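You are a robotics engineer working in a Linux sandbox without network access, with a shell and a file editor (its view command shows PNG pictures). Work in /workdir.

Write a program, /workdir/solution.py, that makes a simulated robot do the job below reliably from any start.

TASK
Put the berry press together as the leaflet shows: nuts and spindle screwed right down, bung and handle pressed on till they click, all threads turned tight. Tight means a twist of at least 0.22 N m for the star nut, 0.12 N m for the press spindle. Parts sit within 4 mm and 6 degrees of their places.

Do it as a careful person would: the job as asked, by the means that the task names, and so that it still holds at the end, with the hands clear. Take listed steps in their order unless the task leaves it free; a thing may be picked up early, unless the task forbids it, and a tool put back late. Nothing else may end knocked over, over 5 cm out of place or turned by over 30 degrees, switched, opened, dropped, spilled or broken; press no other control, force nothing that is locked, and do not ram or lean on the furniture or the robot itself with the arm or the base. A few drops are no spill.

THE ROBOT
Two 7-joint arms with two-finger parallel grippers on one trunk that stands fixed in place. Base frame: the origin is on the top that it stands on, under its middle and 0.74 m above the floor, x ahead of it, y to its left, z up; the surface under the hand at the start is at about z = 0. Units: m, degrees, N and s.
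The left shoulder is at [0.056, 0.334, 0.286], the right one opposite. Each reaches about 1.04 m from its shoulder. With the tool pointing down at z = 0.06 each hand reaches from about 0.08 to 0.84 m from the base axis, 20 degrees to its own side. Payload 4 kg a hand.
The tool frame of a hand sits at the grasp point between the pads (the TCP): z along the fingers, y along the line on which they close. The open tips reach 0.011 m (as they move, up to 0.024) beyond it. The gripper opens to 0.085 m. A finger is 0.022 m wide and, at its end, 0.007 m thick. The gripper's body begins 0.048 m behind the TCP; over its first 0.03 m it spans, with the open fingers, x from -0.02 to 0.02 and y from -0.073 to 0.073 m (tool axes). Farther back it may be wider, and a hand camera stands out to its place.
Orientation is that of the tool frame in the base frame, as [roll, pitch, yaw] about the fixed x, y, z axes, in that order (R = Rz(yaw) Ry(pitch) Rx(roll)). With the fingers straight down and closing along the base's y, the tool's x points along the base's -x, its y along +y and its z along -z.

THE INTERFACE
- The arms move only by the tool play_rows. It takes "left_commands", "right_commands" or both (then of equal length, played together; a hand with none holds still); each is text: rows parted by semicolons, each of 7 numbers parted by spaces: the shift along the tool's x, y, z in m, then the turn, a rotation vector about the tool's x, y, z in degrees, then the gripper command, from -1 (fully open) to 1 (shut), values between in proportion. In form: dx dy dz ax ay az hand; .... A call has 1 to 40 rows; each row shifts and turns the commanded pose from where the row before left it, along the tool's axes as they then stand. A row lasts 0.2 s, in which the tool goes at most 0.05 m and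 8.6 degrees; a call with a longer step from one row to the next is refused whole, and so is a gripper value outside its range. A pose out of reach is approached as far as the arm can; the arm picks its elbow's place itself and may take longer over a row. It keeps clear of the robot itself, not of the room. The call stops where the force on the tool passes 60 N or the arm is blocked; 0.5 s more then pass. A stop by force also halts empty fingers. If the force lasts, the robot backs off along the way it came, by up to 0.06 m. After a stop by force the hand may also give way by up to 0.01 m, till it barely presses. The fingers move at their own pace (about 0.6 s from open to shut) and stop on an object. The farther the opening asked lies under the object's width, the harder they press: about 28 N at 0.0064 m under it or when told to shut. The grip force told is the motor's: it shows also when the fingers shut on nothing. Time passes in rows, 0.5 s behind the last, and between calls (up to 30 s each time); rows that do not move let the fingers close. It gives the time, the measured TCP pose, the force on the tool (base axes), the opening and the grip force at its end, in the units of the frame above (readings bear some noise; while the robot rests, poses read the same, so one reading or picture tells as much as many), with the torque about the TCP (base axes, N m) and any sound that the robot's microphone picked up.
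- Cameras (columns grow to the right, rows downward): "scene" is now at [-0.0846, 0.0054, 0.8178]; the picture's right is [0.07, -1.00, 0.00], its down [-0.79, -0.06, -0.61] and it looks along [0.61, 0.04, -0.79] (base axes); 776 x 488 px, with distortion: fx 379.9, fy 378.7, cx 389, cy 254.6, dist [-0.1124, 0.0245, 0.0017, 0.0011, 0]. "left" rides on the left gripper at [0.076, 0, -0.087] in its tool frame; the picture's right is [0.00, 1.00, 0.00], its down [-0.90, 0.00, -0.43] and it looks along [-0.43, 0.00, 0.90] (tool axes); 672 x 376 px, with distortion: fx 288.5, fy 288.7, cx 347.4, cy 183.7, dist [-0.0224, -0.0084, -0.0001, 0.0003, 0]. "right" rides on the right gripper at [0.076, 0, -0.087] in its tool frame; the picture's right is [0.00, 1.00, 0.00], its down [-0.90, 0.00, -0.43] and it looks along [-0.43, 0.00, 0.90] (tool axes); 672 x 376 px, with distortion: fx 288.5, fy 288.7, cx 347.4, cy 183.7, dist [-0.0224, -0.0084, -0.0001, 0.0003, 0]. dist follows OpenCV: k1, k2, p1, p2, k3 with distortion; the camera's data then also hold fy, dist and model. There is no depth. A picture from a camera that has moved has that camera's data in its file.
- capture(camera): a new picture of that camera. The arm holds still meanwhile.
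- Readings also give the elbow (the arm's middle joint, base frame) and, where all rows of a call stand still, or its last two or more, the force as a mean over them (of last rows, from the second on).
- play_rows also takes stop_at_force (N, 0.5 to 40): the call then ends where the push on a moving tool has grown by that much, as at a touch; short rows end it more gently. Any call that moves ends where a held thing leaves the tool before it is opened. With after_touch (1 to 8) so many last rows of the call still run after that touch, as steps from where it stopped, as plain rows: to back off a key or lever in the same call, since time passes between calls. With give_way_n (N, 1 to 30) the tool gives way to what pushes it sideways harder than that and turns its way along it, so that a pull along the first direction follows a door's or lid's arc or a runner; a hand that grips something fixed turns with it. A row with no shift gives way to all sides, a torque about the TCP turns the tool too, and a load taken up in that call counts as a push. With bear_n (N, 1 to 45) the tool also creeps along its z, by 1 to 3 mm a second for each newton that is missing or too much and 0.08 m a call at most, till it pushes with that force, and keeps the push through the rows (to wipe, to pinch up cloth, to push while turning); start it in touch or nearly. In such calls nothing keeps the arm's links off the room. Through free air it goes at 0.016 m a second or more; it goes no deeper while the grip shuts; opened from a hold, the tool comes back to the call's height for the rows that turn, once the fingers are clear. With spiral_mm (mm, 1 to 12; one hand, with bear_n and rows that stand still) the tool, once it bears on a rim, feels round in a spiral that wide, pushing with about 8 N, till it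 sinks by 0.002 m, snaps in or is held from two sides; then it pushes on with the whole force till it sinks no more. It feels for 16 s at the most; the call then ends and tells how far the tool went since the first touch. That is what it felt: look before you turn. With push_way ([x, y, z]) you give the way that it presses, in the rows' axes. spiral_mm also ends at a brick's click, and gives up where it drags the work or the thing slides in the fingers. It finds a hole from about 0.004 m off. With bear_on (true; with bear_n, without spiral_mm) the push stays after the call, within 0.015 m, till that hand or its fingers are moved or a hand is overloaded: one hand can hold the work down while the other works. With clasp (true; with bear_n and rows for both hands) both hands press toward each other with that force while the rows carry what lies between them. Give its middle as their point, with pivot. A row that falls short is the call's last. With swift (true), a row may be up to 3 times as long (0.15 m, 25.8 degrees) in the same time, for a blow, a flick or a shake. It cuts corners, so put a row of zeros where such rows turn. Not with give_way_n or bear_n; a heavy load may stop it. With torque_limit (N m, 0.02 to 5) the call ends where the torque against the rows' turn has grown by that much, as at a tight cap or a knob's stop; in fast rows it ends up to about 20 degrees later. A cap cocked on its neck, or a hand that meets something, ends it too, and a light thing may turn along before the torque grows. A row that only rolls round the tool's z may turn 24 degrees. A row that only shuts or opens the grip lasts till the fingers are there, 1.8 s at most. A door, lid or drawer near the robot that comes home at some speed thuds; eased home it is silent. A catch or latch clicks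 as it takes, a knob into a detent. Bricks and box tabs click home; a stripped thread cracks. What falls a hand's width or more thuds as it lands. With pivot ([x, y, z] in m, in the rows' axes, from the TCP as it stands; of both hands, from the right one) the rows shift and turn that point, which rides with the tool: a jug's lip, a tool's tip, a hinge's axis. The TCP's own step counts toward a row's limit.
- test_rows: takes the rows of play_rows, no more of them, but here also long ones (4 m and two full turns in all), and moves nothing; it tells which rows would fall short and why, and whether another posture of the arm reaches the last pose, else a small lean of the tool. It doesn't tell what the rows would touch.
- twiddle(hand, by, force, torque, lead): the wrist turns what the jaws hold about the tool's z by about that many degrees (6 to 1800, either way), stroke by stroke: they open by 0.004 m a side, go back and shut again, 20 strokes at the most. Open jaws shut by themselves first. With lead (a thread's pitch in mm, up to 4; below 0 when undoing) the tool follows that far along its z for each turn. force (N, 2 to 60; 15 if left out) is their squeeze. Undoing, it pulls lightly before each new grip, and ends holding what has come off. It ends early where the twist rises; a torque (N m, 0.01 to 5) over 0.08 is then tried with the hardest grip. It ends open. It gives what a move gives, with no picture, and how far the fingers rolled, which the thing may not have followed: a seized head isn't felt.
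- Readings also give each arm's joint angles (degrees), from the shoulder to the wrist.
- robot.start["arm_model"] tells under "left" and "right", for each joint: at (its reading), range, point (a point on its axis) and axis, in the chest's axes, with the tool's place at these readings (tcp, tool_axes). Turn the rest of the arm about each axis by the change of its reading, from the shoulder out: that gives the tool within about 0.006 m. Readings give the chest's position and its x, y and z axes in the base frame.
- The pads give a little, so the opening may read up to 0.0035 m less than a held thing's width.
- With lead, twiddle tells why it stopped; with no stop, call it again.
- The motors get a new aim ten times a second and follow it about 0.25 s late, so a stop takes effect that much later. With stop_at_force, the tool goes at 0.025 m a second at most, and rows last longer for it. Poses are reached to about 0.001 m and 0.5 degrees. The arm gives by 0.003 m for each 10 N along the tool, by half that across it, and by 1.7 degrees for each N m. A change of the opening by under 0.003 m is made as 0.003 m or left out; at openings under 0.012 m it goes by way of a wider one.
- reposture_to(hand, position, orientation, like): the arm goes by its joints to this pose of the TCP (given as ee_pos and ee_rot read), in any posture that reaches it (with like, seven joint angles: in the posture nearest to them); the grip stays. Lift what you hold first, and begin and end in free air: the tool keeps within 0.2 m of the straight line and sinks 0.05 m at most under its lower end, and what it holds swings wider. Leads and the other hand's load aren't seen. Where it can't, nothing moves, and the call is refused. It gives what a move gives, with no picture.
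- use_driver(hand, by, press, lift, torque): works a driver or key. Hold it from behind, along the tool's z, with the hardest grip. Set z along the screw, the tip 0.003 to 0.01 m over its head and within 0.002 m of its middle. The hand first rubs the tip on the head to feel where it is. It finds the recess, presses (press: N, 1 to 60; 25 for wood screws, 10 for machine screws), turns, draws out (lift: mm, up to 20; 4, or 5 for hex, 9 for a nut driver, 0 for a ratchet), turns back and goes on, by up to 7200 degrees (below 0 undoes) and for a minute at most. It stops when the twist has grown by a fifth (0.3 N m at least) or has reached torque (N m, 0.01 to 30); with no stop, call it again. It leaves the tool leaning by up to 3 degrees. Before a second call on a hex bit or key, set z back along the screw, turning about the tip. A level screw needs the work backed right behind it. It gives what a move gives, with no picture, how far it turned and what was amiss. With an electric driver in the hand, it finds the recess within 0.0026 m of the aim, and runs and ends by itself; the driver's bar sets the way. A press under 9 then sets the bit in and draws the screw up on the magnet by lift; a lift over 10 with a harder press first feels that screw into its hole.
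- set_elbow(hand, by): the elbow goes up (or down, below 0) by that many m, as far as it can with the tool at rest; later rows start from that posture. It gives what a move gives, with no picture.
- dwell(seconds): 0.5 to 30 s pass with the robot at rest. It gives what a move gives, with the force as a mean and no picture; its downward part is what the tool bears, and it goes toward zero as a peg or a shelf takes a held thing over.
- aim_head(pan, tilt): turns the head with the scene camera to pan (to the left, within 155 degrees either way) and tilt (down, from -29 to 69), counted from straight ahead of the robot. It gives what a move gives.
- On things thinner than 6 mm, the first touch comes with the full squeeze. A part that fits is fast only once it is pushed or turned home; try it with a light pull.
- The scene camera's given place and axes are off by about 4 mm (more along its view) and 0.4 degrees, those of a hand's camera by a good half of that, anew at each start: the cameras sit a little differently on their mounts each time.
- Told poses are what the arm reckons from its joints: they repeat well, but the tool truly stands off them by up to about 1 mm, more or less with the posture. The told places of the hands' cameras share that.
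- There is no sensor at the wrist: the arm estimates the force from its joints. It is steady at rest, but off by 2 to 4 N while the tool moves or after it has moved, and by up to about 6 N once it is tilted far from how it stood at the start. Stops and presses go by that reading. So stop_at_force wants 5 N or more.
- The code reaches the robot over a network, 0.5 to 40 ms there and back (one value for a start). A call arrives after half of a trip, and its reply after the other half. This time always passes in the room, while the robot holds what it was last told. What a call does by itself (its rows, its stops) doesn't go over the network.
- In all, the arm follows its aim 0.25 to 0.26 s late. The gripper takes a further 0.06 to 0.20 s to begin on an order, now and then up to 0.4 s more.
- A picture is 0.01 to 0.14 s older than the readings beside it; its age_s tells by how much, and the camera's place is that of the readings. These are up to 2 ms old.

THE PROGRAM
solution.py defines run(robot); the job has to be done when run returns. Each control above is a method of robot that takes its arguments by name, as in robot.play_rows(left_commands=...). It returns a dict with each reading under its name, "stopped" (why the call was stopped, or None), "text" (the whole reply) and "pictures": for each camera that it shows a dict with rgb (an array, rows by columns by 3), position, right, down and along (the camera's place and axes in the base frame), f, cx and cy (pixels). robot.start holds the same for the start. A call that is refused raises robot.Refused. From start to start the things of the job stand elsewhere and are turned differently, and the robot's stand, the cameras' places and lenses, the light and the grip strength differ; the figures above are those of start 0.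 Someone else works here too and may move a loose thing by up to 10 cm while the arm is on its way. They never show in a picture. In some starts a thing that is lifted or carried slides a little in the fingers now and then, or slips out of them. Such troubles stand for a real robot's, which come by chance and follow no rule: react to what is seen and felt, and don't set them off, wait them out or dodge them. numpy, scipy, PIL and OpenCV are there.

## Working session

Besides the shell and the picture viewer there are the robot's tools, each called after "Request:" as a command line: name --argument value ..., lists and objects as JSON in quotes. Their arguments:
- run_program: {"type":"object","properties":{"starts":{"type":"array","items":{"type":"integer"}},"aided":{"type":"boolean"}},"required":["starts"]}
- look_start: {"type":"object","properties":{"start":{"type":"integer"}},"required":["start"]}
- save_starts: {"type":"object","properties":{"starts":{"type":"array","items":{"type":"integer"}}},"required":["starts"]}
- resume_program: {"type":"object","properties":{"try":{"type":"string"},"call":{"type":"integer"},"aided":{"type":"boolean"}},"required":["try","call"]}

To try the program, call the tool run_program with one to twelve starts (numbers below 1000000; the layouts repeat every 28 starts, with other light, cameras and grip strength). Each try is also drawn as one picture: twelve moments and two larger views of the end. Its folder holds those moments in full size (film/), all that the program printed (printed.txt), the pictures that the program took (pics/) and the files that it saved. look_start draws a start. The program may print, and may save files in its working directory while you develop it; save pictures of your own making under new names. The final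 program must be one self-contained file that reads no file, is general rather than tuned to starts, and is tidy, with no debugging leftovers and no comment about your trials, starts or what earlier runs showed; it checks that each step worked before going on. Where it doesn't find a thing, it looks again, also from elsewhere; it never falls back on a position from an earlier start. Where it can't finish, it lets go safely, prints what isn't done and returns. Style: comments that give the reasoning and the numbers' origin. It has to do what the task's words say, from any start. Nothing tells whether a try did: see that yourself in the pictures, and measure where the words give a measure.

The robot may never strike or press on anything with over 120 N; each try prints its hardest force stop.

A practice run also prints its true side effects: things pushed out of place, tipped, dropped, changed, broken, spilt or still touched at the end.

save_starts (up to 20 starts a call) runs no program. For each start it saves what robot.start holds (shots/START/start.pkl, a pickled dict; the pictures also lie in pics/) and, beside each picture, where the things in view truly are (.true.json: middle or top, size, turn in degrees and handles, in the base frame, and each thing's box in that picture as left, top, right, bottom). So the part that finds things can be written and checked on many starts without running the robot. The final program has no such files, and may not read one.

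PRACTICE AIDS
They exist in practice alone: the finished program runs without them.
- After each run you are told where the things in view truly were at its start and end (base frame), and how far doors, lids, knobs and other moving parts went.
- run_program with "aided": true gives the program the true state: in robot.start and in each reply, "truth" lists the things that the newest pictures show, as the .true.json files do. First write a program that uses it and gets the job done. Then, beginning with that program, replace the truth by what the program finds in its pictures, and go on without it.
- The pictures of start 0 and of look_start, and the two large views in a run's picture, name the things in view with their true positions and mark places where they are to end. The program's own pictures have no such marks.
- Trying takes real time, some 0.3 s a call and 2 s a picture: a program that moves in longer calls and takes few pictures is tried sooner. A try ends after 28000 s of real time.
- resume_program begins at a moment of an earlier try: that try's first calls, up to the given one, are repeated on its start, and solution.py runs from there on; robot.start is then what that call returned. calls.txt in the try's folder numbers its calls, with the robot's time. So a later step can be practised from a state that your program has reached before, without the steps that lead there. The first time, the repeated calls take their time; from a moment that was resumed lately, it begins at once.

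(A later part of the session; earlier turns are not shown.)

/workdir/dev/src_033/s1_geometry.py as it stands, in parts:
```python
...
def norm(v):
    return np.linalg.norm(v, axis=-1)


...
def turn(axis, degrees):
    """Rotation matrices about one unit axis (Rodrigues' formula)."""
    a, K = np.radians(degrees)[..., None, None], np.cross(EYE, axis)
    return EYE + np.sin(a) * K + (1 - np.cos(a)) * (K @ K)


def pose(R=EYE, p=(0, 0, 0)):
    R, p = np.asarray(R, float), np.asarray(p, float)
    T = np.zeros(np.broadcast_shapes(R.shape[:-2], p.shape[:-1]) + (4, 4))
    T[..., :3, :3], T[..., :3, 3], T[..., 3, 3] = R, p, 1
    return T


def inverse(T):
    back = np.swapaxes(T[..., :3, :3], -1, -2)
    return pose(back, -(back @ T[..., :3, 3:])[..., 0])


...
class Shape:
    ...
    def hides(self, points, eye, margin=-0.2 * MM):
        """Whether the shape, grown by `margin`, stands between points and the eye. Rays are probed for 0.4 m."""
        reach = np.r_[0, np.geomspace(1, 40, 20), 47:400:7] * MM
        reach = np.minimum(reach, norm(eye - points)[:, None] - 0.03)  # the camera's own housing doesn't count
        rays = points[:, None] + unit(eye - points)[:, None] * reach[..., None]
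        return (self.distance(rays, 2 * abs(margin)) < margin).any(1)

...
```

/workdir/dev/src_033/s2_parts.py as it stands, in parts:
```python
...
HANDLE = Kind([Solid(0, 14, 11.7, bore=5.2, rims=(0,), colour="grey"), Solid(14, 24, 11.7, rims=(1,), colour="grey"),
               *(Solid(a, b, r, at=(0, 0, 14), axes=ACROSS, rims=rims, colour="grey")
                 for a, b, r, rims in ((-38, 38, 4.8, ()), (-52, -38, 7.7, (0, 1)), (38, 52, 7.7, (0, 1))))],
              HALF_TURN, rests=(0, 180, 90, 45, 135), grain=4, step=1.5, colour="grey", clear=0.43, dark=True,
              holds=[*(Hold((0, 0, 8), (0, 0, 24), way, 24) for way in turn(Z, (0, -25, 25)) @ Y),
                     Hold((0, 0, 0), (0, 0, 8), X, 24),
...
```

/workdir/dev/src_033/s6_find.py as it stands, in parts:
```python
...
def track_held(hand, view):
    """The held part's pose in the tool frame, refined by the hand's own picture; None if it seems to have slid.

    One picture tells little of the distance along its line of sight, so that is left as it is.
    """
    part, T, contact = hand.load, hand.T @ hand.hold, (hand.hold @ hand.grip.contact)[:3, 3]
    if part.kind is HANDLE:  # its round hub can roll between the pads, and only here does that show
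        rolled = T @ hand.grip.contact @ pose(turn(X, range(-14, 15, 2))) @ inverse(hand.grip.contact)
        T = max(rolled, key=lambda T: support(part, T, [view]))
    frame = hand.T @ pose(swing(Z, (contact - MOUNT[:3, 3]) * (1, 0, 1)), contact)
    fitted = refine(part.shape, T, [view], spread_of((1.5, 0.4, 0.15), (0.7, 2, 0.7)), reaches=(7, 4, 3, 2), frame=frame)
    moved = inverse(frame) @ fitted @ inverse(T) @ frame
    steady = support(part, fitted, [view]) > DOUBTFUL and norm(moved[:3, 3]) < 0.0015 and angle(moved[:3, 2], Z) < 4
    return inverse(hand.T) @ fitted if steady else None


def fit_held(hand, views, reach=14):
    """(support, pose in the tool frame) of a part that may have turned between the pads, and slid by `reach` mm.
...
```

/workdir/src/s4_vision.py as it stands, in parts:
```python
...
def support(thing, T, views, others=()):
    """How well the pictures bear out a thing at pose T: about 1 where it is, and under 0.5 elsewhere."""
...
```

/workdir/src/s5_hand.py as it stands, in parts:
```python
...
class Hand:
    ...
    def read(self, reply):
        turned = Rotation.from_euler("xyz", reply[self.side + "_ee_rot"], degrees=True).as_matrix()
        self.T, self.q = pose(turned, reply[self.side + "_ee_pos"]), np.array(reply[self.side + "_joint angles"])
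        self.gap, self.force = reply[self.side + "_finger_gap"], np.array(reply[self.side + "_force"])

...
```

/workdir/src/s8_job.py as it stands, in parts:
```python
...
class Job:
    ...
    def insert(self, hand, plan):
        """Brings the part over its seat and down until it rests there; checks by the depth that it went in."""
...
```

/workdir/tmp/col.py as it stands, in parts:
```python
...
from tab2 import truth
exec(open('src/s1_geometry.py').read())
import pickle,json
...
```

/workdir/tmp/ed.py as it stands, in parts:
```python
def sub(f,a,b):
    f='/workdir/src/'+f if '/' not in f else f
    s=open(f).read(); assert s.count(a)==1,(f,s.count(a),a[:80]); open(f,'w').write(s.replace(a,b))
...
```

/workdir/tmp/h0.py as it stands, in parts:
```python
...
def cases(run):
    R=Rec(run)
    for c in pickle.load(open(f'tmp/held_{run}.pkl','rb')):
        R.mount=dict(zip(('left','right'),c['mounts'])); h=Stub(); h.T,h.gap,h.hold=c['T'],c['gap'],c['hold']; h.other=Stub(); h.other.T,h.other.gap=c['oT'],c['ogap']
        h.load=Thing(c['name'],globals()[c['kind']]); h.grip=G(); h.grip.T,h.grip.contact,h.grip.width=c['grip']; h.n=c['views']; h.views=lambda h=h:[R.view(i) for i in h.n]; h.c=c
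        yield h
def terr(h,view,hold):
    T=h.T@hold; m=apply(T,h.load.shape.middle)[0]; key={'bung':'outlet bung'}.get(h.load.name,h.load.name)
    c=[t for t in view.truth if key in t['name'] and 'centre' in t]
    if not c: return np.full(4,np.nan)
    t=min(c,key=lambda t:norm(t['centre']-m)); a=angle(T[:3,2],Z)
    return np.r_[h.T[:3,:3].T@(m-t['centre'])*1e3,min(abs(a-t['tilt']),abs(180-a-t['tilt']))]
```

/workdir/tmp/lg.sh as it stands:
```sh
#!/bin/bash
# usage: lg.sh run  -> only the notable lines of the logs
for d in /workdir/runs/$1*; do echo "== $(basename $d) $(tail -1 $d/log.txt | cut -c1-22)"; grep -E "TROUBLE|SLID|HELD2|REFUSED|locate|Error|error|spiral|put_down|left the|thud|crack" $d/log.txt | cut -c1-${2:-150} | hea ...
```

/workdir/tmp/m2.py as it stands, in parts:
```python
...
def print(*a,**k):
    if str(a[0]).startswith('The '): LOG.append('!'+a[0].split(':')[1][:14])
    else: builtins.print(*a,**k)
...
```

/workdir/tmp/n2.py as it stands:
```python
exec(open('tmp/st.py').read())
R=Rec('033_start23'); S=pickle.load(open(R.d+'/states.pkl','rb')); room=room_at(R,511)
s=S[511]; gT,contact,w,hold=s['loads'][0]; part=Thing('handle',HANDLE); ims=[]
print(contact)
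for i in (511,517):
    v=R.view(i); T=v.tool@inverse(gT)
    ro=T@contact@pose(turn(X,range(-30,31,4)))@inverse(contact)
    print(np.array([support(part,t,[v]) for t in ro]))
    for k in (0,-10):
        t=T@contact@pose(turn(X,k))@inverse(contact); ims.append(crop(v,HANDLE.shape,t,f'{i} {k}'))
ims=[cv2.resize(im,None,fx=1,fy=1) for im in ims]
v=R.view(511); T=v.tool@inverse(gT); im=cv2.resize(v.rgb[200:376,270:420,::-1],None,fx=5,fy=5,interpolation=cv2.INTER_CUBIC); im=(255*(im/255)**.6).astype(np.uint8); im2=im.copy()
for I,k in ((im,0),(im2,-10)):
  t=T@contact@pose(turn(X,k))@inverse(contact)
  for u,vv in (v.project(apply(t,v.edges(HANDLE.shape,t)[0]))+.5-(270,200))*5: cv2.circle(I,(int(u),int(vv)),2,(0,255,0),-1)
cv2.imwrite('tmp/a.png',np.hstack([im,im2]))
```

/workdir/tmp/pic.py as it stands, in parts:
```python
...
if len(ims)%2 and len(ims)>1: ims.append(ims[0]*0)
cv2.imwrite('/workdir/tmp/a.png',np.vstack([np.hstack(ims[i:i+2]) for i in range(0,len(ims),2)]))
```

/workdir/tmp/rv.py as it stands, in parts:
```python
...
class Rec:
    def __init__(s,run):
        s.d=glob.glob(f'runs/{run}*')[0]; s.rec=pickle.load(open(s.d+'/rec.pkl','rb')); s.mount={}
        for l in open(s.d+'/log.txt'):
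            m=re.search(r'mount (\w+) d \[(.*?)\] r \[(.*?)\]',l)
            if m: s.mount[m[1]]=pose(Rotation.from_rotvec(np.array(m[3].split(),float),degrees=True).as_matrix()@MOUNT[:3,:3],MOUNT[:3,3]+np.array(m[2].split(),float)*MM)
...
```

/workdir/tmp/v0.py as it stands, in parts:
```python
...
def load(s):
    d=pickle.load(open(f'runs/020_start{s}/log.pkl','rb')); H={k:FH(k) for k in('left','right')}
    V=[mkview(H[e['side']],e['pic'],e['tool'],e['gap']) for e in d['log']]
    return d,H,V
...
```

```bash
cd /workdir; export OMP_NUM_THREADS=1 OPENBLAS_NUM_THREADS=1; cat tmp/h0.py; cat > tmp/h2.py <<'E'
exec(open('tmp/h0.py').read())
import sys
for run in sys.argv[1:]:
  for h in cases(run):
    v=h.views(); s,hold=fit_held(h,v)
    print(run[4:],h.n,h.load.name,f'{s:.2f}',terr(h,v[-1],hold))
E
L="026_start3 026_start12 026_start21 026_start24 026_start26 028_start10 028_start11"
python tmp/h2.py $L > tmp/h2a.txt
python - <<'E'
import sys; sys.path.insert(0,'/workdir/tmp')
from ed import *
sub('s1_geometry.py',"norm(eye - points)[:, None] - 0.03)","norm(eye - points)[:, None] - 0.045)")
sub('s6_find.py','''    if part.kind is HANDLE:  # its round hub can roll between the pads, and only here does that show
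        rolled = T @ hand.grip.contact @ pose(turn(X, range(-14, 15, 2))) @ inverse(hand.grip.contact)
        T = max(rolled, key=lambda T: support(part, T, [view]))
''','''    if part.kind is HANDLE:  # it is round where it is held, so it can roll between the pads
        rolled = T @ hand.grip.contact @ pose(turn(X, range(-14, 15, 2))) @ inverse(hand.grip.contact)
        best = max(rolled, key=lambda T: support(part, T, [view]))
        T = best if support(part, best, [view]) > support(part, T, [view]) + 0.08 else T
''')
E
python tmp/h2.py $L > tmp/h2b.txt; paste <(cut -c1-75 tmp/h2a.txt) <(cut -d' ' -f3- tmp/h2b.txt | cut -c1-70) | head -60; python tmp/n2.py | tail -2
```

```text
exec(open('tmp/rv.py').read())
class G: pass
def cases(run):
    R=Rec(run)
    for c in pickle.load(open(f'tmp/held_{run}.pkl','rb')):
        R.mount=dict(zip(('left','right'),c['mounts'])); h=Stub(); h.T,h.gap,h.hold=c['T'],c['gap'],c['hold']; h.other=Stub(); h.other.T,h.other.gap=c['oT'],c['ogap']
        h.load=Thing(c['name'],globals()[c['kind']]); h.grip=G(); h.grip.T,h.grip.contact,h.grip.width=c['grip']; h.n=c['views']; h.views=lambda h=h:[R.view(i) for i in h.n]; h.c=c
        yield h
def terr(h,view,hold):
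    T=h.T@hold; m=apply(T,h.load.shape.middle)[0]; key={'bung':'outlet bung'}.get(h.load.name,h.load.name)
    c=[t for t in view.truth if key in t['name'] and 'centre' in t]
    if not c: return np.full(4,np.nan)
    t=min(c,key=lambda t:norm(t['centre']-m)); a=angle(T[:3,2],Z)
    return np.r_[h.T[:3,:3].T@(m-t['centre'])*1e3,min(abs(a-t['tilt']),abs(180-a-t['tilt']))]
start3 [98] bung 1.02 [0.   0.51 1.22 0.68]	bung 1.02 [0.   0.51 1.22 0.68]
start3 [101] bung 0.93 [-0.35  0.2   1.78  0.38]	bung 0.93 [-0.35  0.2   1.78  0.38]
start3 [108, 106] bung 1.27 [ 0.06 -0.79  0.83  0.76]	106] bung 1.27 [ 0.06 -0.79  0.83  0.76]
start3 [116] bung 0.98 [-3.62 -1.03  7.24  3.72]	bung 0.98 [-3.62 -1.03  7.24  3.72]
start3 [121] bung 0.81 [-4.58 -0.84  7.27  0.86]	bung 0.81 [-4.58 -0.84  7.27  0.86]
start3 [124] bung 0.97 [ 3.23 -1.35  1.24 11.84]	bung 0.97 [ 3.23 -1.35  1.24 11.84]
start3 [124, 128] bung 0.74 [ 0.34 -1.08  0.81  0.63]	128] bung 0.74 [ 0.34 -1.08  0.81  0.63]
start3 [133] bung 0.77 [ 3.7  -0.82 -0.05  9.65]	bung 0.77 [ 3.7  -0.82 -0.05  9.65]
start3 [137] bung 0.88 [-6.01 -0.34 12.44 32.08]	bung 0.88 [-6.01 -0.34 12.44 32.08]
start3 [137, 141] bung 0.65 [ 0.2  -0.24  0.71  1.26]	141] bung 0.65 [ 0.2  -0.24  0.71  1.26]
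start3 [145] bung 0.91 [-7.14 -0.14 12.34  4.43]	bung 0.91 [-7.14 -0.14 12.34  4.43]
start3 [145, 149] bung 0.90 [ 0.37 -0.16  0.77  1.27]	149] bung 0.90 [ 0.37 -0.16  0.77  1.27]
start3 [153] bung 0.97 [ 0.72 -0.06  1.13  2.8 ]	bung 0.97 [ 0.72 -0.06  1.13  2.8 ]
start3 [158] bung 0.93 [-2.5  -1.13 13.73 19.52]	bung 0.93 [-2.5  -1.13 13.73 19.52]
start3 [158, 162] bung 0.81 [ 1.07 -0.93  0.63  3.86]	162] bung 0.81 [ 1.07 -0.93  0.63  3.86]
start3 [167] bung 1.02 [ 3.47 -0.23  0.76  9.57]	bung 1.02 [ 3.47 -0.23  0.76  9.57]
start3 [167, 171] bung 0.67 [ 1.25 -0.32  0.49  2.79]	171] bung 0.67 [ 1.25 -0.32  0.49  2.79]
start3 [192] drain plate 0.85 [ 0.74 -1.03  1.3   0.39]	drain plate 0.85 [ 0.74 -1.03  1.3   0.39]
start3 [197] drain plate 0.79 [ 0.66 -1.21  1.34  0.13]	drain plate 0.79 [ 0.66 -1.21  1.34  0.13]
start3 [200] drain plate 0.74 [-0.23 -0.32  0.93  0.84]	drain plate 0.74 [-0.23 -0.32  0.93  0.84]
start3 [217] basket 0.92 [ 0.06 -0.47  2.25  0.84]	basket 0.92 [ 0.06 -0.5   2.26  0.82]
start3 [222] basket 0.79 [0.5  0.41 2.37 0.15]	basket 0.78 [0.49 0.42 2.41 0.15]
start3 [225] basket 0.86 [0.3  0.03 1.64 0.59]	basket 0.85 [0.3  0.03 1.68 0.59]
start3 [243] ram 0.94 [ 0.09 -0.74 -0.04  0.99]	ram 0.95 [ 0.09 -0.74 -0.04  0.99]
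start3 [248] ram 0.91 [ 0.27 -1.13  0.05  0.23]	ram 0.92 [ 0.26 -1.12  0.11  0.23]
start3 [251] ram 0.93 [ 0.85 -0.59  0.3   0.23]	ram 0.93 [ 0.84 -0.58  0.35  0.23]
start3 [269] sleeve 0.83 [ 0.01 -1.16  2.09  0.74]	sleeve 0.83 [ 0.01 -1.16  2.09  0.74]
start3 [274] sleeve 0.94 [ 0.08 -0.64  2.45  0.5 ]	sleeve 0.94 [ 0.08 -0.64  2.45  0.5 ]
start3 [285, 283] sleeve 1.12 [ 1.01 -0.72  1.7   0.51]	283] sleeve 1.12 [ 1.01 -0.72  1.7   0.51]
start3 [294] sleeve 1.03 [ 1.19 -0.17 -1.28  0.76]	sleeve 1.03 [ 1.19 -0.17 -1.28  0.76]
start3 [300] sleeve 0.71 [ 1.59  0.   -1.45  0.81]	sleeve 0.71 [ 1.59  0.   -1.45  0.81]
start3 [303] sleeve 0.81 [ 1.81 -0.13 -0.38  0.69]	sleeve 0.81 [ 1.81 -0.13 -0.38  0.69]
start3 [321] sleeve 1.12 [-0.55 -0.23  2.05  0.23]	sleeve 1.12 [-0.55 -0.23  2.05  0.23]
start3 [325] sleeve 1.00 [-0.68 -0.18  2.04  0.01]	sleeve 1.00 [-0.68 -0.18  2.04  0.01]
start3 [332, 330] sleeve 0.83 [-1.12  0.03  2.46  0.08]	330] sleeve 0.83 [-1.12  0.03  2.46  0.08]
start3 [341] sleeve 0.76 [-0.73 -1.53  0.27  0.65]	sleeve 0.76 [-0.73 -1.53  0.27  0.65]
start3 [347] sleeve 0.85 [ 1.03 -0.31 -0.33  0.74]	sleeve 0.85 [ 1.03 -0.31 -0.33  0.74]
start3 [350] sleeve 0.82 [ 1.16 -1.25  0.05  0.18]	sleeve 0.82 [ 1.16 -1.25  0.05  0.18]
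start3 [370] yoke 0.81 [0.73 0.57 1.25 0.35]	yoke 0.82 [0.74 0.56 1.23 0.36]
start3 [375] yoke 0.74 [0.57 0.12 0.85 0.28]	yoke 0.77 [0.56 0.15 0.86 0.28]
start3 [378] yoke 0.69 [1.26 0.53 0.99 0.7 ]	yoke 0.72 [1.29 0.57 0.98 0.7 ]
start3 [395] star nut 0.88 [-0.54 -0.26  1.6   2.24]	star nut 0.88 [-0.54 -0.26  1.6   2.24]
start3 [395, 399] star nut 0.92 [ 0.53 -0.15 -0.03  3.12]	399] star nut 0.92 [ 0.53 -0.15 -0.03  3.12]
start3 [403] star nut 0.95 [-0.13 -0.25  1.82  3.2 ]	star nut 0.95 [-0.13 -0.25  1.82  3.2 ]
start3 [407] star nut 0.73 [0.42 0.08 0.6  5.93]	star nut 0.73 [0.42 0.08 0.6  5.93]
start3 [410] star nut 0.74 [0.41 0.16 0.69 5.89]	star nut 0.74 [0.41 0.16 0.69 5.89]
start3 [439] star nut 0.78 [-0.8   0.02  2.55  3.23]	star nut 0.78 [-0.8   0.02  2.55  3.23]
start3 [439, 443] star nut 0.56 [ 1.59 -0.04  0.86  2.63]	443] star nut 0.56 [ 1.59 -0.04  0.86  2.63]
start3 [449] star nut 0.71 [-3.22 -0.12  6.02  4.  ]	star nut 0.71 [-3.22 -0.12  6.02  4.  ]
start3 [449, 453] star nut 0.52 [-0.03 -0.29  0.78  1.73]	453] star nut 0.52 [-0.03 -0.29  0.78  1.73]
start3 [457] star nut 0.77 [-0.49 -0.02  2.07  4.04]	star nut 0.77 [-0.49 -0.02  2.07  4.04]
start3 [461] star nut 0.91 [-0.53 -0.15  2.1   4.91]	star nut 0.91 [-0.53 -0.15  2.1   4.91]
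start3 [464] star nut 0.81 [-0.17 -0.54  2.84  4.66]	star nut 0.81 [-0.17 -0.54  2.84  4.66]
start3 [494] spindle 0.93 [ 1.66 -0.67  1.    1.02]	spindle 0.93 [ 1.66 -0.67  1.    1.02]
start3 [498] spindle 0.87 [ 0.79 -1.81  0.24  1.81]	spindle 0.87 [ 0.79 -1.81  0.24  1.81]
start3 [504, 502] spindle 1.38 [ 0.41 -1.14  1.12  0.73]	502] spindle 1.38 [ 0.41 -1.14  1.12  0.73]
start3 [512] spindle 1.15 [ 0.24 -0.08  0.32  0.58]	spindle 1.15 [ 0.24 -0.08  0.32  0.58]
start3 [517] spindle 1.32 [ 1.6  -0.72  0.45  0.14]	spindle 1.32 [ 1.6  -0.72  0.45  0.14]
start3 [520] spindle 1.29 [ 1.21 -0.4  -0.4   0.85]	spindle 1.29 [ 1.21 -0.4  -0.4   0.85]
start3 [550] handle 1.02 [-1.11 -0.84  2.31  0.4 ]	handle 1.02 [-1.09 -0.8   2.37  0.42]
[0.45 0.47 0.44 0.44 0.48 0.56 0.69 0.85 0.64 0.5  0.46 0.46 0.46 0.46 0.5  0.44]
[0.49 0.53 0.59 0.54 0.51 0.57 0.72 0.88 0.6  0.5  0.42 0.45 0.43 0.45 0.47 0.44]
```

```bash
cd /workdir; grep -B2 -A6 "TROUBLE in confirm" runs/033_start*/log.txt runs/029_start*/log.txt | grep -E "search|TROUBLE in confirm|confirm|pick" | sed 's/runs\///; s/\/log.txt//' | cut -c1-175 | head -50; grep -c "heard: snap" runs/033*/log.txt; grep "heard: snap" runs/033*/log.txt | cut -c1-120
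```

```text
033_start23-[   130 # 64 c  75]   pick bung ('left', 12, array([-18.,   0.,  -0.]), array([1., 0., 0.]), 'lean', 4)
033_start23-[   168 # 69 c  75]   search bung r0.04 n1 -> 0.00 
033_start23:[   168 # 69 c  75] TROUBLE in confirm : it doesn't lie as it was seen before
033_start23-[   184 # 79 c  76]   search bung r0.16 n3 -> 1.37 mid [639.3 336.1  17.1] tilt 94 err [ 0.3  0.1 -0.9]
033_start23-[   184 # 79 c  87]   pick bung ('left', 36, array([-16.1,  -0. ,  18. ]), array([1., 0., 0.]), 'lean', 4)
033_start23-[   201 # 83 c  88]   search bung r0.01 n1 -> 1.54 mid [639.4 336.1  17.2] tilt 94 err [ 0.4  0.1 -0.8]
033_start23-[   201 # 83 c  88]   confirm bung 1.49 d [-0.   0.   0.1] r [-0.  -0.   0.1] mid [639.3 336.1  17.1] tilt 94 err [ 0.3  0.1 -0.9]
033_start23-[  1192 #430 c 150]   pick spindle ('left', 29, array([-10.3,   0. ,  68. ]), array([1., 0., 0.]), 'lean', 8)
033_start23-[  1200 #435 c 151]   search spindle r0.04 n1 -> 0.76 mid [425.3 404.6  20.2] tilt 82 err [-1.7  0.6 -0.8]
033_start23:[  1200 #435 c 151] TROUBLE in confirm : it doesn't lie as it was seen before
033_start23-[  1217 #444 c 152]   search spindle r0.18 n3 -> 1.08 mid [424.7 404.8  20.1] tilt 82 err [-2.3  0.8 -0.9]
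033_start23-[  1217 #444 c 154]   pick spindle ('left', 29, array([-10.3,   0. ,  68. ]), array([1., 0., 0.]), 'lean', 8)
033_start23-[  1225 #448 c 154]   search spindle r0.01 n1 -> 0.86 mid [425.3 405.2  20.2] tilt 82 err [-1.7  1.2 -0.8]
033_start23-[  1225 #448 c 154]   confirm spindle 0.85 d [ 0.5  0.3 -0.1] r [0.2 0.4 0.8] mid [425.2 405.2  19.8] tilt 82 err [-1.8  1.2 -1.2]
033_start25-[  1040 #373 c 157]   pick spindle ('right', 29, array([18.9,  0. , 79. ]), array([-0.7,  0. , -0.7]), 'lean', 45)
033_start25-[  1078 #381 c 157]   search spindle r0.04 n1 -> 0.18 mid [430.7  55.3  28.2] tilt 82 err [  84.7 -225.7   13.2]
033_start25:[  1078 #381 c 157] TROUBLE in confirm : it doesn't lie as it was seen before
033_start25-[  1124 #406 c 159]   search spindle r0.18 n3 -> 0.44 mid [257.7 -10.6  20.2] tilt 82 err [ -88.3 -291.6    5.2]
033_start25-[  1138 #414 c 160]   search spindle r0.02 n3 -> 0.42 mid [257.6 -10.2  54.1] tilt 0 err [ -88.4 -291.2   39.1]
033_start25-[  1143 #417 c 160]   search spindle r0.02 n3 -> 0.30 mid [249.  -11.3  33.2] tilt 82 err [ -97.  -292.3   18.2]
033_start27-[  1298 #471 c 154]   pick spindle ('left', 12, array([20.5,  0. , 11. ]), array([-1.,  0., -0.]), 'lean', 8)
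033_start27-[  1314 #475 c 155]   search spindle r0.04 n1 -> 0.56 mid [691.6 405.1  20.2] tilt 82 err [ 1.6  1.1 -0.8]
033_start27:[  1314 #475 c 155] TROUBLE in confirm : it doesn't lie as it was seen before
033_start27-[  1331 #485 c 156]   search spindle r0.18 n3 -> 1.04 mid [691.7 405.3  20.2] tilt 82 err [ 1.7  1.3 -0.8]
033_start27-[  1331 #485 c 160]   pick spindle ('left', 29, array([-19.8,   0. ,  71. ]), array([1., 0., 0.]), 'lean', 8)
033_start27-[  1341 #489 c 161]   search spindle r0.01 n1 -> 0.50 mid [690.2 405.6  20.3] tilt 82 err [ 0.2  1.6 -0.7]
033_start27-[  1341 #489 c 161]   confirm spindle 0.65 d [-0.3 -0.2 -0.2] r [ 0.1 -0.2  0.1] mid [691.5 404.9  19.9] tilt 82 err [ 1.5  0.9 -1.1]
033_start46-[  1587 #626 c 208]   pick star nut ('left', 32, array([ 0.,  0., 30.]), array([ 0.,  0., -1.]), 'lean', 0)
033_start46-[  1593 #631 c 209]   search star nut r0.04 n1 -> 0.10 mid [ 467.2 -101.9   22.7] tilt 52 err [  19.2 -164.9   -6.3]
033_start46:[  1593 #631 c 209] TROUBLE in confirm : it doesn't lie as it was seen before
033_start46-[  1619 #644 c 209]   search star nut r0.16 n3 -> 0.00 
033_start46-[  1627 #650 c 209]   search star nut r0.16 n2 -> 0.00 
033_start46-[  1652 #662 c 210]   search star nut r0.16 n2 -> 0.04 mid [538.3 140.7  30.7] tilt 52 err [90.3 77.7  1.7]
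033_start46-[  1667 #670 c 211]   search star nut r0.16 n2 -> 0.00 
029_start18-[   419 #165 c 177]   pick bung ('left', 12, array([-15.,   0.,  -0.]), array([1., 0., 0.]), 'lean', 4)
029_start18-[   445 #169 c 178]   search bung r0.04 n1 -> 1.54 mid [383.5 -40.5  17.1] tilt 94 err [-0.5  0.5 -0.9]
029_start18:[   445 #169 c 178] TROUBLE in confirm : it doesn't lie as it was seen before
029_start18-[   445 #169 c 205]   pick bung ('right', 12, array([-18.,   0.,  -0.]), array([1., 0., 0.]), 'lean', 4)
029_start18-[   488 #179 c 205]   search bung r0.01 n1 -> 1.46 mid [384.5 -41.   17.1] tilt 94 err [ 0.5  0.  -0.9]
029_start18-[   488 #179 c 205]   confirm bung 1.45 d [ 1.  -0.5  0. ] r [0.  0.2 0.5] mid [384.5 -41.   17.2] tilt 94 err [ 0.5  0.  -0.8]
029_start18-[  1429 #531 c 265]   pick spindle ('left', 12, array([-20.5,   0. ,  15. ]), array([1., 0., 0.]), 'lean', 13)
029_start18-[  1444 #535 c 266]   search spindle r0.04 n1 -> 0.95 mid [677.1 395.5  20.2] tilt 82 err [-0.9 -2.5 -0.8]
029_start18:[  1444 #535 c 266] TROUBLE in confirm : it doesn't lie as it was seen before
029_start18-[  1444 #535 c 302]   pick spindle ('left', 12, array([-18.,   0.,  29.]), array([1., 0., 0.]), 'lean', 21)
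029_start18-[  1478 #539 c 302]   search spindle r0.01 n1 -> 0.93 mid [677.2 395.2  20.2] tilt 82 err [-0.8 -2.8 -0.8]
029_start18-[  1478 #539 c 302]   confirm spindle 0.88 d [ 0.1 -0.3 -0. ] r [-0.   0.  -0.2] mid [677.1 395.2  20.1] tilt 82 err [-0.9 -2.8 -0.9]
runs/033_start23/log.txt:2
runs/033_start25/log.txt:2
runs/033_start27/log.txt:2
runs/033_start38/log.txt:2
runs/033_start44/log.txt:2
runs/033_start46/log.txt:1
runs/033_start23/log.txt:[   304 #143 c 101]     play_rows {'bear_n': 16} ['heard: snap'] p [464.6  79.4  75.7] F [ 0.3 
runs/033_start23/log.txt:[  1528 #559 c 171]     play_rows {'bear_n': 24} ['heard: snap'] p [472.1   2.5 251.8] F [-1.4 
runs/033_start25/log.txt:[   279 #142 c  90]     play_rows {'bear_n': 16} ['heard: snap'] p [494.2 -67.5  72.8] F [-3.9 
runs/033_start25/log.txt:[  1456 #521 c 174]     play_rows {'bear_n': 28} ['heard: snap'] p [489.    8.9 250.1] F [-4.2 
runs/033_start27/log.txt:[   270 #130 c  87]     play_rows {'bear_n': 24} ['heard: snap'] p [591.9  93.2  70.6] F [-1.2 
runs/033_start27/log.txt:[  1903 #687 c 235]     play_rows {'bear_n': 24} ['heard: snap'] p [531.2  58.  249.8] F [ 0.  
runs/033_start38/log.txt:[   247 #122 c  92]     play_rows {'bear_n': 20} ['heard: snap'] p [520.2  20.3  87.8] F [-0.3 
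runs/033_start38/log.txt:[  1429 #490 c 171]     play_rows {'bear_n': 24} ['heard: snap'] p [566.3  82.  249.8] F [-4.1 
runs/033_start44/log.txt:[   307 #135 c 106]     play_rows {'bear_n': 20} ['heard: snap'] p [ 526.6 -113.2   75.4] F [-0
runs/033_start44/log.txt:[  1365 #449 c 161]     play_rows {'bear_n': 24} ['heard: snap'] p [502.5 -42.3 249.8] F [-0.6 
runs/033_start46/log.txt:[   811 #326 c 160]     play_rows {'bear_n': 20} ['heard: snap'] p [491.  128.4  73.4] F [ 0.8 
```

```bash
cd /workdir; grep -E "search spindle|pick spindle|locate" runs/033_start25/log.txt | cut -c1-140 | head -24; tmp/lg.sh 033_start38 130 8;  tmp/lg.sh 033_start44 130 8; tmp/lg.sh 033_start25 130 10
```

```text
[   115 # 60 c  69]   search spindle r0.30 n3 -> 0.85 mid [423.8  17.2  33.2] tilt 82 err [  78.8 -261.8   18.2]
[  1040 #373 c 137]   pick spindle None
[  1040 #373 c 157]   pick spindle ('right', 29, array([18.9,  0. , 79. ]), array([-0.7,  0. , -0.7]), 'lean', 45)
[  1078 #381 c 157]   search spindle r0.04 n1 -> 0.18 mid [430.7  55.3  28.2] tilt 82 err [  84.7 -225.7   13.2]
[  1078 #381 c 157]   locate
[  1124 #406 c 159]   search spindle r0.18 n3 -> 0.44 mid [257.7 -10.6  20.2] tilt 82 err [ -88.3 -291.6    5.2]
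[  1138 #414 c 160]   search spindle r0.02 n3 -> 0.42 mid [257.6 -10.2  54.1] tilt 0 err [ -88.4 -291.2   39.1]
[  1143 #417 c 160]   search spindle r0.02 n3 -> 0.30 mid [249.  -11.3  33.2] tilt 82 err [ -97.  -292.3   18.2]
[  1152 #423 c 161]   search spindle r0.18 n2 -> 0.35 mid [ 258.5 -158.5   28.2] tilt 82 err [ -87.5 -439.5   13.2]
[  1166 #431 c 162]   search spindle r0.18 n2 -> 0.77 mid [344.1 282.7  12.4] tilt 87 err [-1.9  1.7 -2.6]
[  1171 #434 c 162]   search spindle r0.02 n3 -> 0.81 mid [344.1 281.7  13.1] tilt 88 err [-1.9  0.7 -1.9]
[  1171 #434 c 164]   pick spindle ('right', 29, array([-14.3,   0. ,  68. ]), array([1., 0., 0.]), 'lean', 9)
[  1185 #441 c 164]   search spindle r0.01 n1 -> 0.52 mid [344.8 282.7  15.9] tilt 90 err [-1.2  1.7  0.9]
== 033_start38 [  1437 #496 c 171] EN
[   196 # 85 c  91]   HELD2 bung 1.24 vs grip d [0.6 0.  1.1] r [ 0.  -0.1 -0. ] mid [ 370.8 -141.9  261.5] tilt 14 err [-0.2  0.1
[   528 #278 c 124]     play_rows {'bear_n': 8, 'spiral_mm': 4} ['stopped in row 2 (left hand): it sank and bears '] p [540.7 101.
[   549 #292 c 129]   put_down
[   820 #344 c 137]   put_down
[  1113 #406 c 160]   HELD2 spindle 1.04 vs grip d [ 0.6 -0.  -2. ] r [-0.  -1.7  0.2] mid [474.1 219.  259.1] tilt 32 err [0.1 0.
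[  1148 #428 c 161]     play_rows {'bear_n': 8, 'spiral_mm': 4} ['stopped in row 2 (right hand): it sank and bears'] p [559.   82.
[  1376 #457 c 168]   put_down
== 033_start44 [  1374 #456 c 161] EN
[   148 # 62 c  63]   locate
[   210 # 84 c  90]   put_down
[   269 #110 c 105]   HELD2 bung 1.32 vs grip d [ 0.4  0.1 -2.1] r [-0.1  5.2  0. ] mid [ 504.5 -191.6  154.7] tilt 64 err [0.5 0.
[  1125 #386 c 152]   HELD2 spindle 1.09 vs grip d [ 0.  -0.4 -0.8] r [-0.   1.2  0.3] mid [311.9  96.2 139.2] tilt 59 err [0.9 2.
== 033_start25 [  1466 #528 c 174] EN
[   166 # 73 c  82]   put_down
[   213 #101 c  88]   HELD2 bung 1.45 vs grip d [0.2 0.1 2.9] r [-0.1 14.6  0.1] mid [ 484.8 -293.6  110.1] tilt 14 err [-1.2 -1.6
[   213 #101 c  88] TROUBLE in pass_over : it has slid in the fingers
[   229 #115 c  89]   HELD2 bung 1.41 vs grip d [-0.1  0.1  3.1] r [-0.1 13.9  0.2] mid [ 484.7 -293.9  109.7] tilt 15 err [-1.3 -
[   275 #137 c  90]     play_rows {'bear_n': 8, 'spiral_mm': 4} ['stopped in row 2 (right hand): it sank and bears'] p [493.9 -67.
[   570 #300 c 128]     play_rows {'bear_n': 8, 'spiral_mm': 4} ['stopped in row 2 (left hand): it sank and bears '] p [484.6   8.
[  1078 #381 c 157] TROUBLE in confirm : it doesn't lie as it was seen before
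[  1078 #381 c 157]   locate
[  1209 #458 c 165]   HELD2 spindle 0.76 vs grip d [ 0.7 -0.1  0.9] r [0.  2.5 0.3] mid [345.3 222.8 155.6] tilt 50 err [0.3 0.8 1
```

Request:
run_program --starts '[46,51,62,75,88,97]' --aided true

```text
start 46: the program ran to its end; ended at 1665 s after 584 calls; force stops 0; side effects: none; picture: runs/034_start46/film.png
truly, at the start (base frame, m): berry press base middle [0.525, 0.082, 0.089], turned -144.0 degrees; drain plate middle [0.444, -0.147, 0.024], turned 50.0 degrees; press basket middle [0.372, -0.29, 0.052], turned -115.0 degrees; wooden ram middle [0.234, -0.097, 0.055], turned 105.0 degrees; press yoke middle [0.749, 0.331, 0.02], turned -135.0 degrees; spacer sleeve middle [0.608, 0.267, 0.075], turned 45.0 degrees; spacer sleeve middle [0.658, 0.317, 0.075], turned 45.0 degrees; star nut middle [0.749, 0.125, 0.02], turned 45.0 degrees; star nut middle [0.808, 0.215, 0.02], turned -161.0 degrees; press spindle middle [0.692, 0.387, 0.021], turned 58.0 degrees; press handle middle [0.894, 0.346, 0.021], turned -76.0 degrees; outlet bung middle [0.858, 0.189, 0.018], turned 29.0 degrees; berry press leaflet middle [0.399, 0.376, 0.133], turned 45.0 degrees; press parts board middle [0.343, -0.161, 0.005], turned 50.0 degrees; press fittings board middle [0.756, 0.274, 0.02], turned 45.0 degrees
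truly, at the end (base frame, m): berry press base middle [0.525, 0.082, 0.089], turned -144.0 degrees; drain plate middle [0.536, 0.068, 0.037], turned 76.0 degrees; press basket middle [0.537, 0.068, 0.071], turned -77.0 degrees; wooden ram middle [0.536, 0.067, 0.098], turned 142.0 degrees; press yoke middle [0.536, 0.068, 0.161], turned -144.0 degrees; spacer sleeve middle [0.467, 0.017, 0.084], turned 14.0 degrees; spacer sleeve middle [0.604, 0.118, 0.084], turned 25.0 degrees; star nut middle [0.468, 0.017, 0.177], turned 7.0 degrees; star nut middle [0.604, 0.118, 0.177], turned -110.0 degrees; press spindle middle [0.536, 0.068, 0.19], turned -20.0 degrees; press handle middle [0.536, 0.068, 0.234], turned -143.0 degrees; outlet bung middle [0.49, 0.129, 0.046], turned 127.0 degrees
truly, parts that move: citrus press lever turns from 80 (shut) to 0 (open) degrees: 80 at the start, 80 to 80 on the way, 80 at the end
The spindle: it doesn't lie as it was seen before.
The spindle: it doesn't lie as it was seen before.
The spindle: it has slid in the fingers.
The press is put together.

start 51: the program ran to its end; ended at 1485 s after 549 calls; force stops 0; side effects: none; picture: runs/034_start51/film.png
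truly, at the start (base frame, m): berry press base middle [0.469, 0.02, 0.089], turned -175.0 degrees; drain plate middle [0.64, -0.2, 0.024], turned 92.0 degrees; press basket middle [0.626, -0.343, 0.052], turned -173.0 degrees; wooden ram middle [0.462, -0.275, 0.055], turned -146.0 degrees; press yoke middle [0.55, 0.296, 0.02], turned 94.0 degrees; spacer sleeve middle [0.452, 0.213, 0.075], turned 92.0 degrees; spacer sleeve middle [0.45, 0.283, 0.075], turned 92.0 degrees; star nut middle [0.612, 0.227, 0.02], turned 38.0 degrees; star nut middle [0.631, 0.296, 0.02], turned 88.0 degrees; press spindle middle [0.424, 0.393, 0.021], turned -13.0 degrees; press handle middle [0.542, 0.527, 0.012], turned -159.0 degrees; outlet bung middle [0.679, 0.336, 0.018], turned 135.0 degrees; berry press leaflet middle [0.226, 0.019, 0.133], turned 90.0 degrees; press parts board middle [0.574, -0.277, 0.005], turned 92.0 degrees; press fittings board middle [0.549, 0.326, 0.02], turned 92.0 degrees
truly, at the end (base frame, m): berry press base middle [0.469, 0.02, 0.089], turned -175.0 degrees; drain plate middle [0.471, 0.002, 0.037], turned 122.0 degrees; press basket middle [0.471, 0.002, 0.071], turned -126.0 degrees; wooden ram middle [0.471, 0.001, 0.098], turned -119.0 degrees; press yoke middle [0.471, 0.001, 0.161], turned 5.0 degrees; spacer sleeve middle [0.555, 0.009, 0.084], turned 45.0 degrees; spacer sleeve middle [0.385, -0.006, 0.084], turned 54.0 degrees; star nut middle [0.386, -0.006, 0.177], turned -24.0 degrees; star nut middle [0.555, 0.01, 0.177], turned -26.0 degrees; press spindle middle [0.471, 0.001, 0.19], turned 166.0 degrees; press handle middle [0.471, 0.001, 0.234], turned -174.0 degrees; outlet bung middle [0.463, 0.078, 0.046], turned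 142.0 degrees; citrus press lever middle [0.19, 0.702, 0.386], turned to 80.0 degrees (shut 80.0, open 0.0)
truly, parts that move: citrus press lever turns from 80 (shut) to 0 (open) degrees: 80 at the start, 80 to 80 on the way, 80 at the end
The spindle: no hand can get at it.
The handle: it has slid in the fingers.
The handle: it has slid in the fingers.
The press is put together.

start 62: the program ran to its end; ended at 1555 s after 517 calls; force stops 0; side effects: none; picture: runs/034_start62/film.png
truly, at the start (base frame, m): berry press base middle [0.437, 0.02, 0.089], turned 137.0 degrees; drain plate middle [0.413, -0.241, 0.024], turned 180.0 degrees; press basket middle [0.296, -0.363, 0.052], turned 119.0 degrees; wooden ram middle [0.212, -0.076, 0.055], turned -66.0 degrees; press yoke middle [0.658, 0.184, 0.02], turned 47.0 degrees; spacer sleeve middle [0.53, 0.198, 0.075], turned 45.0 degrees; spacer sleeve middle [0.58, 0.247, 0.075], turned 45.0 degrees; star nut middle [0.672, 0.056, 0.02], turned 45.0 degrees; star nut middle [0.725, 0.109, 0.02], turned 45.0 degrees; press spindle middle [0.507, 0.374, 0.012], turned 168.0 degrees; press handle middle [0.857, 0.31, 0.012], turned 118.0 degrees; outlet bung middle [0.792, 0.19, 0.018], turned -110.0 degrees; berry press leaflet middle [0.281, 0.255, 0.133], turned 47.0 degrees; press fittings board middle [0.679, 0.205, 0.02], turned 45.0 degrees; press parts board middle [0.262, -0.212, 0.005], turned 45.0 degrees; citrus press lever middle [0.702, 0.715, 0.386], turned to 80.0 degrees (shut 80.0, open 0.0)
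truly, at the end (base frame, m): berry press base middle [0.437, 0.02, 0.089], turned 137.0 degrees; drain plate middle [0.424, 0.007, 0.037], turned -163.0 degrees; press basket middle [0.424, 0.006, 0.071], turned -153.0 degrees; wooden ram middle [0.425, 0.007, 0.098], turned -38.0 degrees; press yoke middle [0.425, 0.007, 0.161], turned 138.0 degrees; spacer sleeve middle [0.362, 0.064, 0.084], turned 17.0 degrees; spacer sleeve middle [0.488, -0.05, 0.084], turned 8.0 degrees; star nut middle [0.488, -0.051, 0.177], turned 114.0 degrees; star nut middle [0.362, 0.064, 0.177], turned -23.0 degrees; press spindle middle [0.425, 0.007, 0.19], turned -135.0 degrees; press handle middle [0.425, 0.007, 0.234], turned 138.0 degrees; citrus press lever middle [0.702, 0.715, 0.386], turned to 80.0 degrees (shut 80.0, open 0.0)
truly, parts that move: citrus press lever turns from 80 (shut) to 0 (open) degrees: 80 at the start, 80 to 80 on the way, 80 at the end
The spindle: it doesn't lie as it was seen before.
The handle: it has slid in the fingers.
The handle: it has slid in the fingers.
The press is put together.

start 75: the program ran to its end; ended at 1456 s after 524 calls; force stops 0; side effects: none; picture: runs/034_start75/film.png
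truly, at the start (base frame, m): berry press base middle [0.561, 0.04, 0.089], turned -66.0 degrees; drain plate middle [0.468, -0.175, 0.024], turned -59.0 degrees; press basket middle [0.305, -0.232, 0.052], turned 167.0 degrees; wooden ram middle [0.327, -0.048, 0.055], turned 75.0 degrees; press yoke middle [0.72, 0.27, 0.02], turned 45.0 degrees; spacer sleeve middle [0.594, 0.288, 0.075], turned 43.0 degrees; spacer sleeve middle [0.645, 0.336, 0.075], turned 43.0 degrees; star nut middle [0.716, 0.162, 0.02], turned -92.0 degrees; star nut middle [0.785, 0.194, 0.02], turned 43.0 degrees; press spindle middle [0.717, 0.466, 0.015], turned 72.0 degrees; press handle middle [0.937, 0.381, 0.012], turned -75.0 degrees; outlet bung middle [0.814, 0.262, 0.018], turned -70.0 degrees; berry press leaflet middle [0.293, 0.284, 0.133], turned 52.0 degrees; press fittings board middle [0.742, 0.291, 0.02], turned 43.0 degrees; press parts board middle [0.332, -0.141, 0.005], turned 45.0 degrees
truly, at the end (base frame, m): berry press base middle [0.561, 0.04, 0.089], turned -66.0 degrees; drain plate middle [0.579, 0.048, 0.037], turned -30.0 degrees; press basket middle [0.578, 0.047, 0.071], turned -120.0 degrees; wooden ram middle [0.578, 0.047, 0.098], turned 110.0 degrees; press yoke middle [0.578, 0.048, 0.161], turned -66.0 degrees; spacer sleeve middle [0.612, -0.03, 0.084], turned 41.0 degrees; spacer sleeve middle [0.543, 0.125, 0.084], turned 10.0 degrees; star nut middle [0.543, 0.125, 0.177], turned -93.0 degrees; star nut middle [0.612, -0.03, 0.177], turned -36.0 degrees; press spindle middle [0.578, 0.048, 0.19], turned 94.0 degrees; press handle middle [0.578, 0.048, 0.234], turned -68.0 degrees; outlet bung middle [0.508, 0.017, 0.046], turned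 119.0 degrees
truly, parts that move: citrus press lever turns from 80 (shut) to 0 (open) degrees: 80 at the start, 80 to 80 on the way, 80 at the end; nut mill crank turns from 0 (shut) to 360 (open) degrees: -72000 at the start, -72000 to -72000 on the way, -72000 at the end
The press is put together.

start 88: the program ran to its end; ended at 1374 s after 485 calls; force stops 0; side effects: none; picture: runs/034_start88/film.png
truly, at the start (base frame, m): berry press base middle [0.473, -0.007, 0.089], turned -50.0 degrees; drain plate middle [0.294, -0.116, 0.024], turned 132.0 degrees; press basket middle [0.315, -0.351, 0.052], turned 57.0 degrees; wooden ram middle [0.146, -0.177, 0.055], turned -95.0 degrees; press yoke middle [0.659, 0.215, 0.02], turned 41.0 degrees; spacer sleeve middle [0.534, 0.242, 0.075], turned 39.0 degrees; spacer sleeve middle [0.589, 0.286, 0.075], turned 39.0 degrees; star nut middle [0.66, 0.087, 0.02], turned 39.0 degrees; star nut middle [0.716, 0.169, 0.02], turned -95.0 degrees; press spindle middle [0.611, 0.363, 0.018], turned 159.0 degrees; press handle middle [0.813, 0.276, 0.021], turned 44.0 degrees; outlet bung middle [0.818, 0.203, 0.018], turned -127.0 degrees; berry press leaflet middle [0.243, 0.237, 0.133], turned 46.0 degrees; press parts board middle [0.264, -0.205, 0.005], turned 46.0 degrees; press fittings board middle [0.683, 0.234, 0.02], turned 39.0 degrees
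truly, at the end (base frame, m): berry press base middle [0.473, -0.007, 0.089], turned -49.0 degrees; drain plate middle [0.489, 0.006, 0.037], turned 154.0 degrees; press basket middle [0.487, 0.006, 0.071], turned 19.0 degrees; wooden ram middle [0.488, 0.005, 0.098], turned -46.0 degrees; press yoke middle [0.487, 0.005, 0.161], turned -49.0 degrees; spacer sleeve middle [0.542, -0.059, 0.084], turned 14.0 degrees; spacer sleeve middle [0.432, 0.07, 0.084], turned 4.0 degrees; star nut middle [0.432, 0.07, 0.177], turned -19.0 degrees; star nut middle [0.542, -0.059, 0.177], turned -137.0 degrees; press spindle middle [0.487, 0.005, 0.19], turned 76.0 degrees; press handle middle [0.487, 0.005, 0.234], turned -49.0 degrees; outlet bung middle [0.429, -0.044, 0.046], turned 76.0 degrees; citrus press lever middle [0.702, 0.715, 0.386], turned to 80.0 degrees (shut 80.0, open 0.0)
truly, parts that move: citrus press lever turns from 80 (shut) to 0 (open) degrees: 80 at the start, 80 to 80 on the way, 80 at the end
The spindle: it has slid in the fingers.
The press is put together.

start 97: the program ran to its end; ended at 1353 s after 449 calls; force stops 0; side effects: none; picture: runs/034_start97/film.png
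truly, at the start (base frame, m): berry press base middle [0.526, -0.062, 0.089], turned 18.0 degrees; drain plate middle [0.555, -0.29, 0.024], turned -148.0 degrees; press basket middle [0.547, -0.434, 0.052], turned 94.0 degrees; wooden ram middle [0.374, -0.443, 0.055], turned 78.0 degrees; press yoke middle [0.509, 0.205, 0.02], turned 87.0 degrees; spacer sleeve middle [0.403, 0.133, 0.075], turned 85.0 degrees; spacer sleeve middle [0.409, 0.203, 0.075], turned 85.0 degrees; star nut middle [0.602, 0.117, 0.02], turned 85.0 degrees; star nut middle [0.566, 0.207, 0.02], turned 129.0 degrees; press spindle middle [0.363, 0.304, 0.019], turned 160.0 degrees; press handle middle [0.495, 0.382, 0.021], turned -55.0 degrees; outlet bung middle [0.615, 0.296, 0.018], turned -17.0 degrees; press fittings board middle [0.511, 0.235, 0.02], turned 85.0 degrees; berry press leaflet middle [0.175, -0.035, 0.133], turned 94.0 degrees; press parts board middle [0.481, -0.364, 0.005], turned 94.0 degrees
truly, at the end (base frame, m): berry press base middle [0.526, -0.062, 0.089], turned 18.0 degrees; drain plate middle [0.518, -0.046, 0.037], turned -121.0 degrees; press basket middle [0.519, -0.044, 0.071], turned -168.0 degrees; wooden ram middle [0.52, -0.044, 0.098], turned -157.0 degrees; press yoke middle [0.519, -0.044, 0.161], turned 18.0 degrees; spacer sleeve middle [0.439, -0.071, 0.084], turned 54.0 degrees; spacer sleeve middle [0.6, -0.017, 0.084], turned 45.0 degrees; star nut middle [0.439, -0.071, 0.177], turned 166.0 degrees; star nut middle [0.6, -0.017, 0.177], turned 111.0 degrees; press spindle middle [0.519, -0.044, 0.19], turned 116.0 degrees; press handle middle [0.519, -0.044, 0.234], turned -161.0 degrees; outlet bung middle [0.544, -0.117, 0.046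], turned 144.0 degrees; citrus press lever middle [0.14, 0.602, 0.386], turned to 80.0 degrees (shut 80.0, open 0.0)
truly, parts that move: citrus press lever turns from 80 (shut) to 0 (open) degrees: 80 at the start, 80 to 80 on the way, 80 at the end
The press is put together.
```

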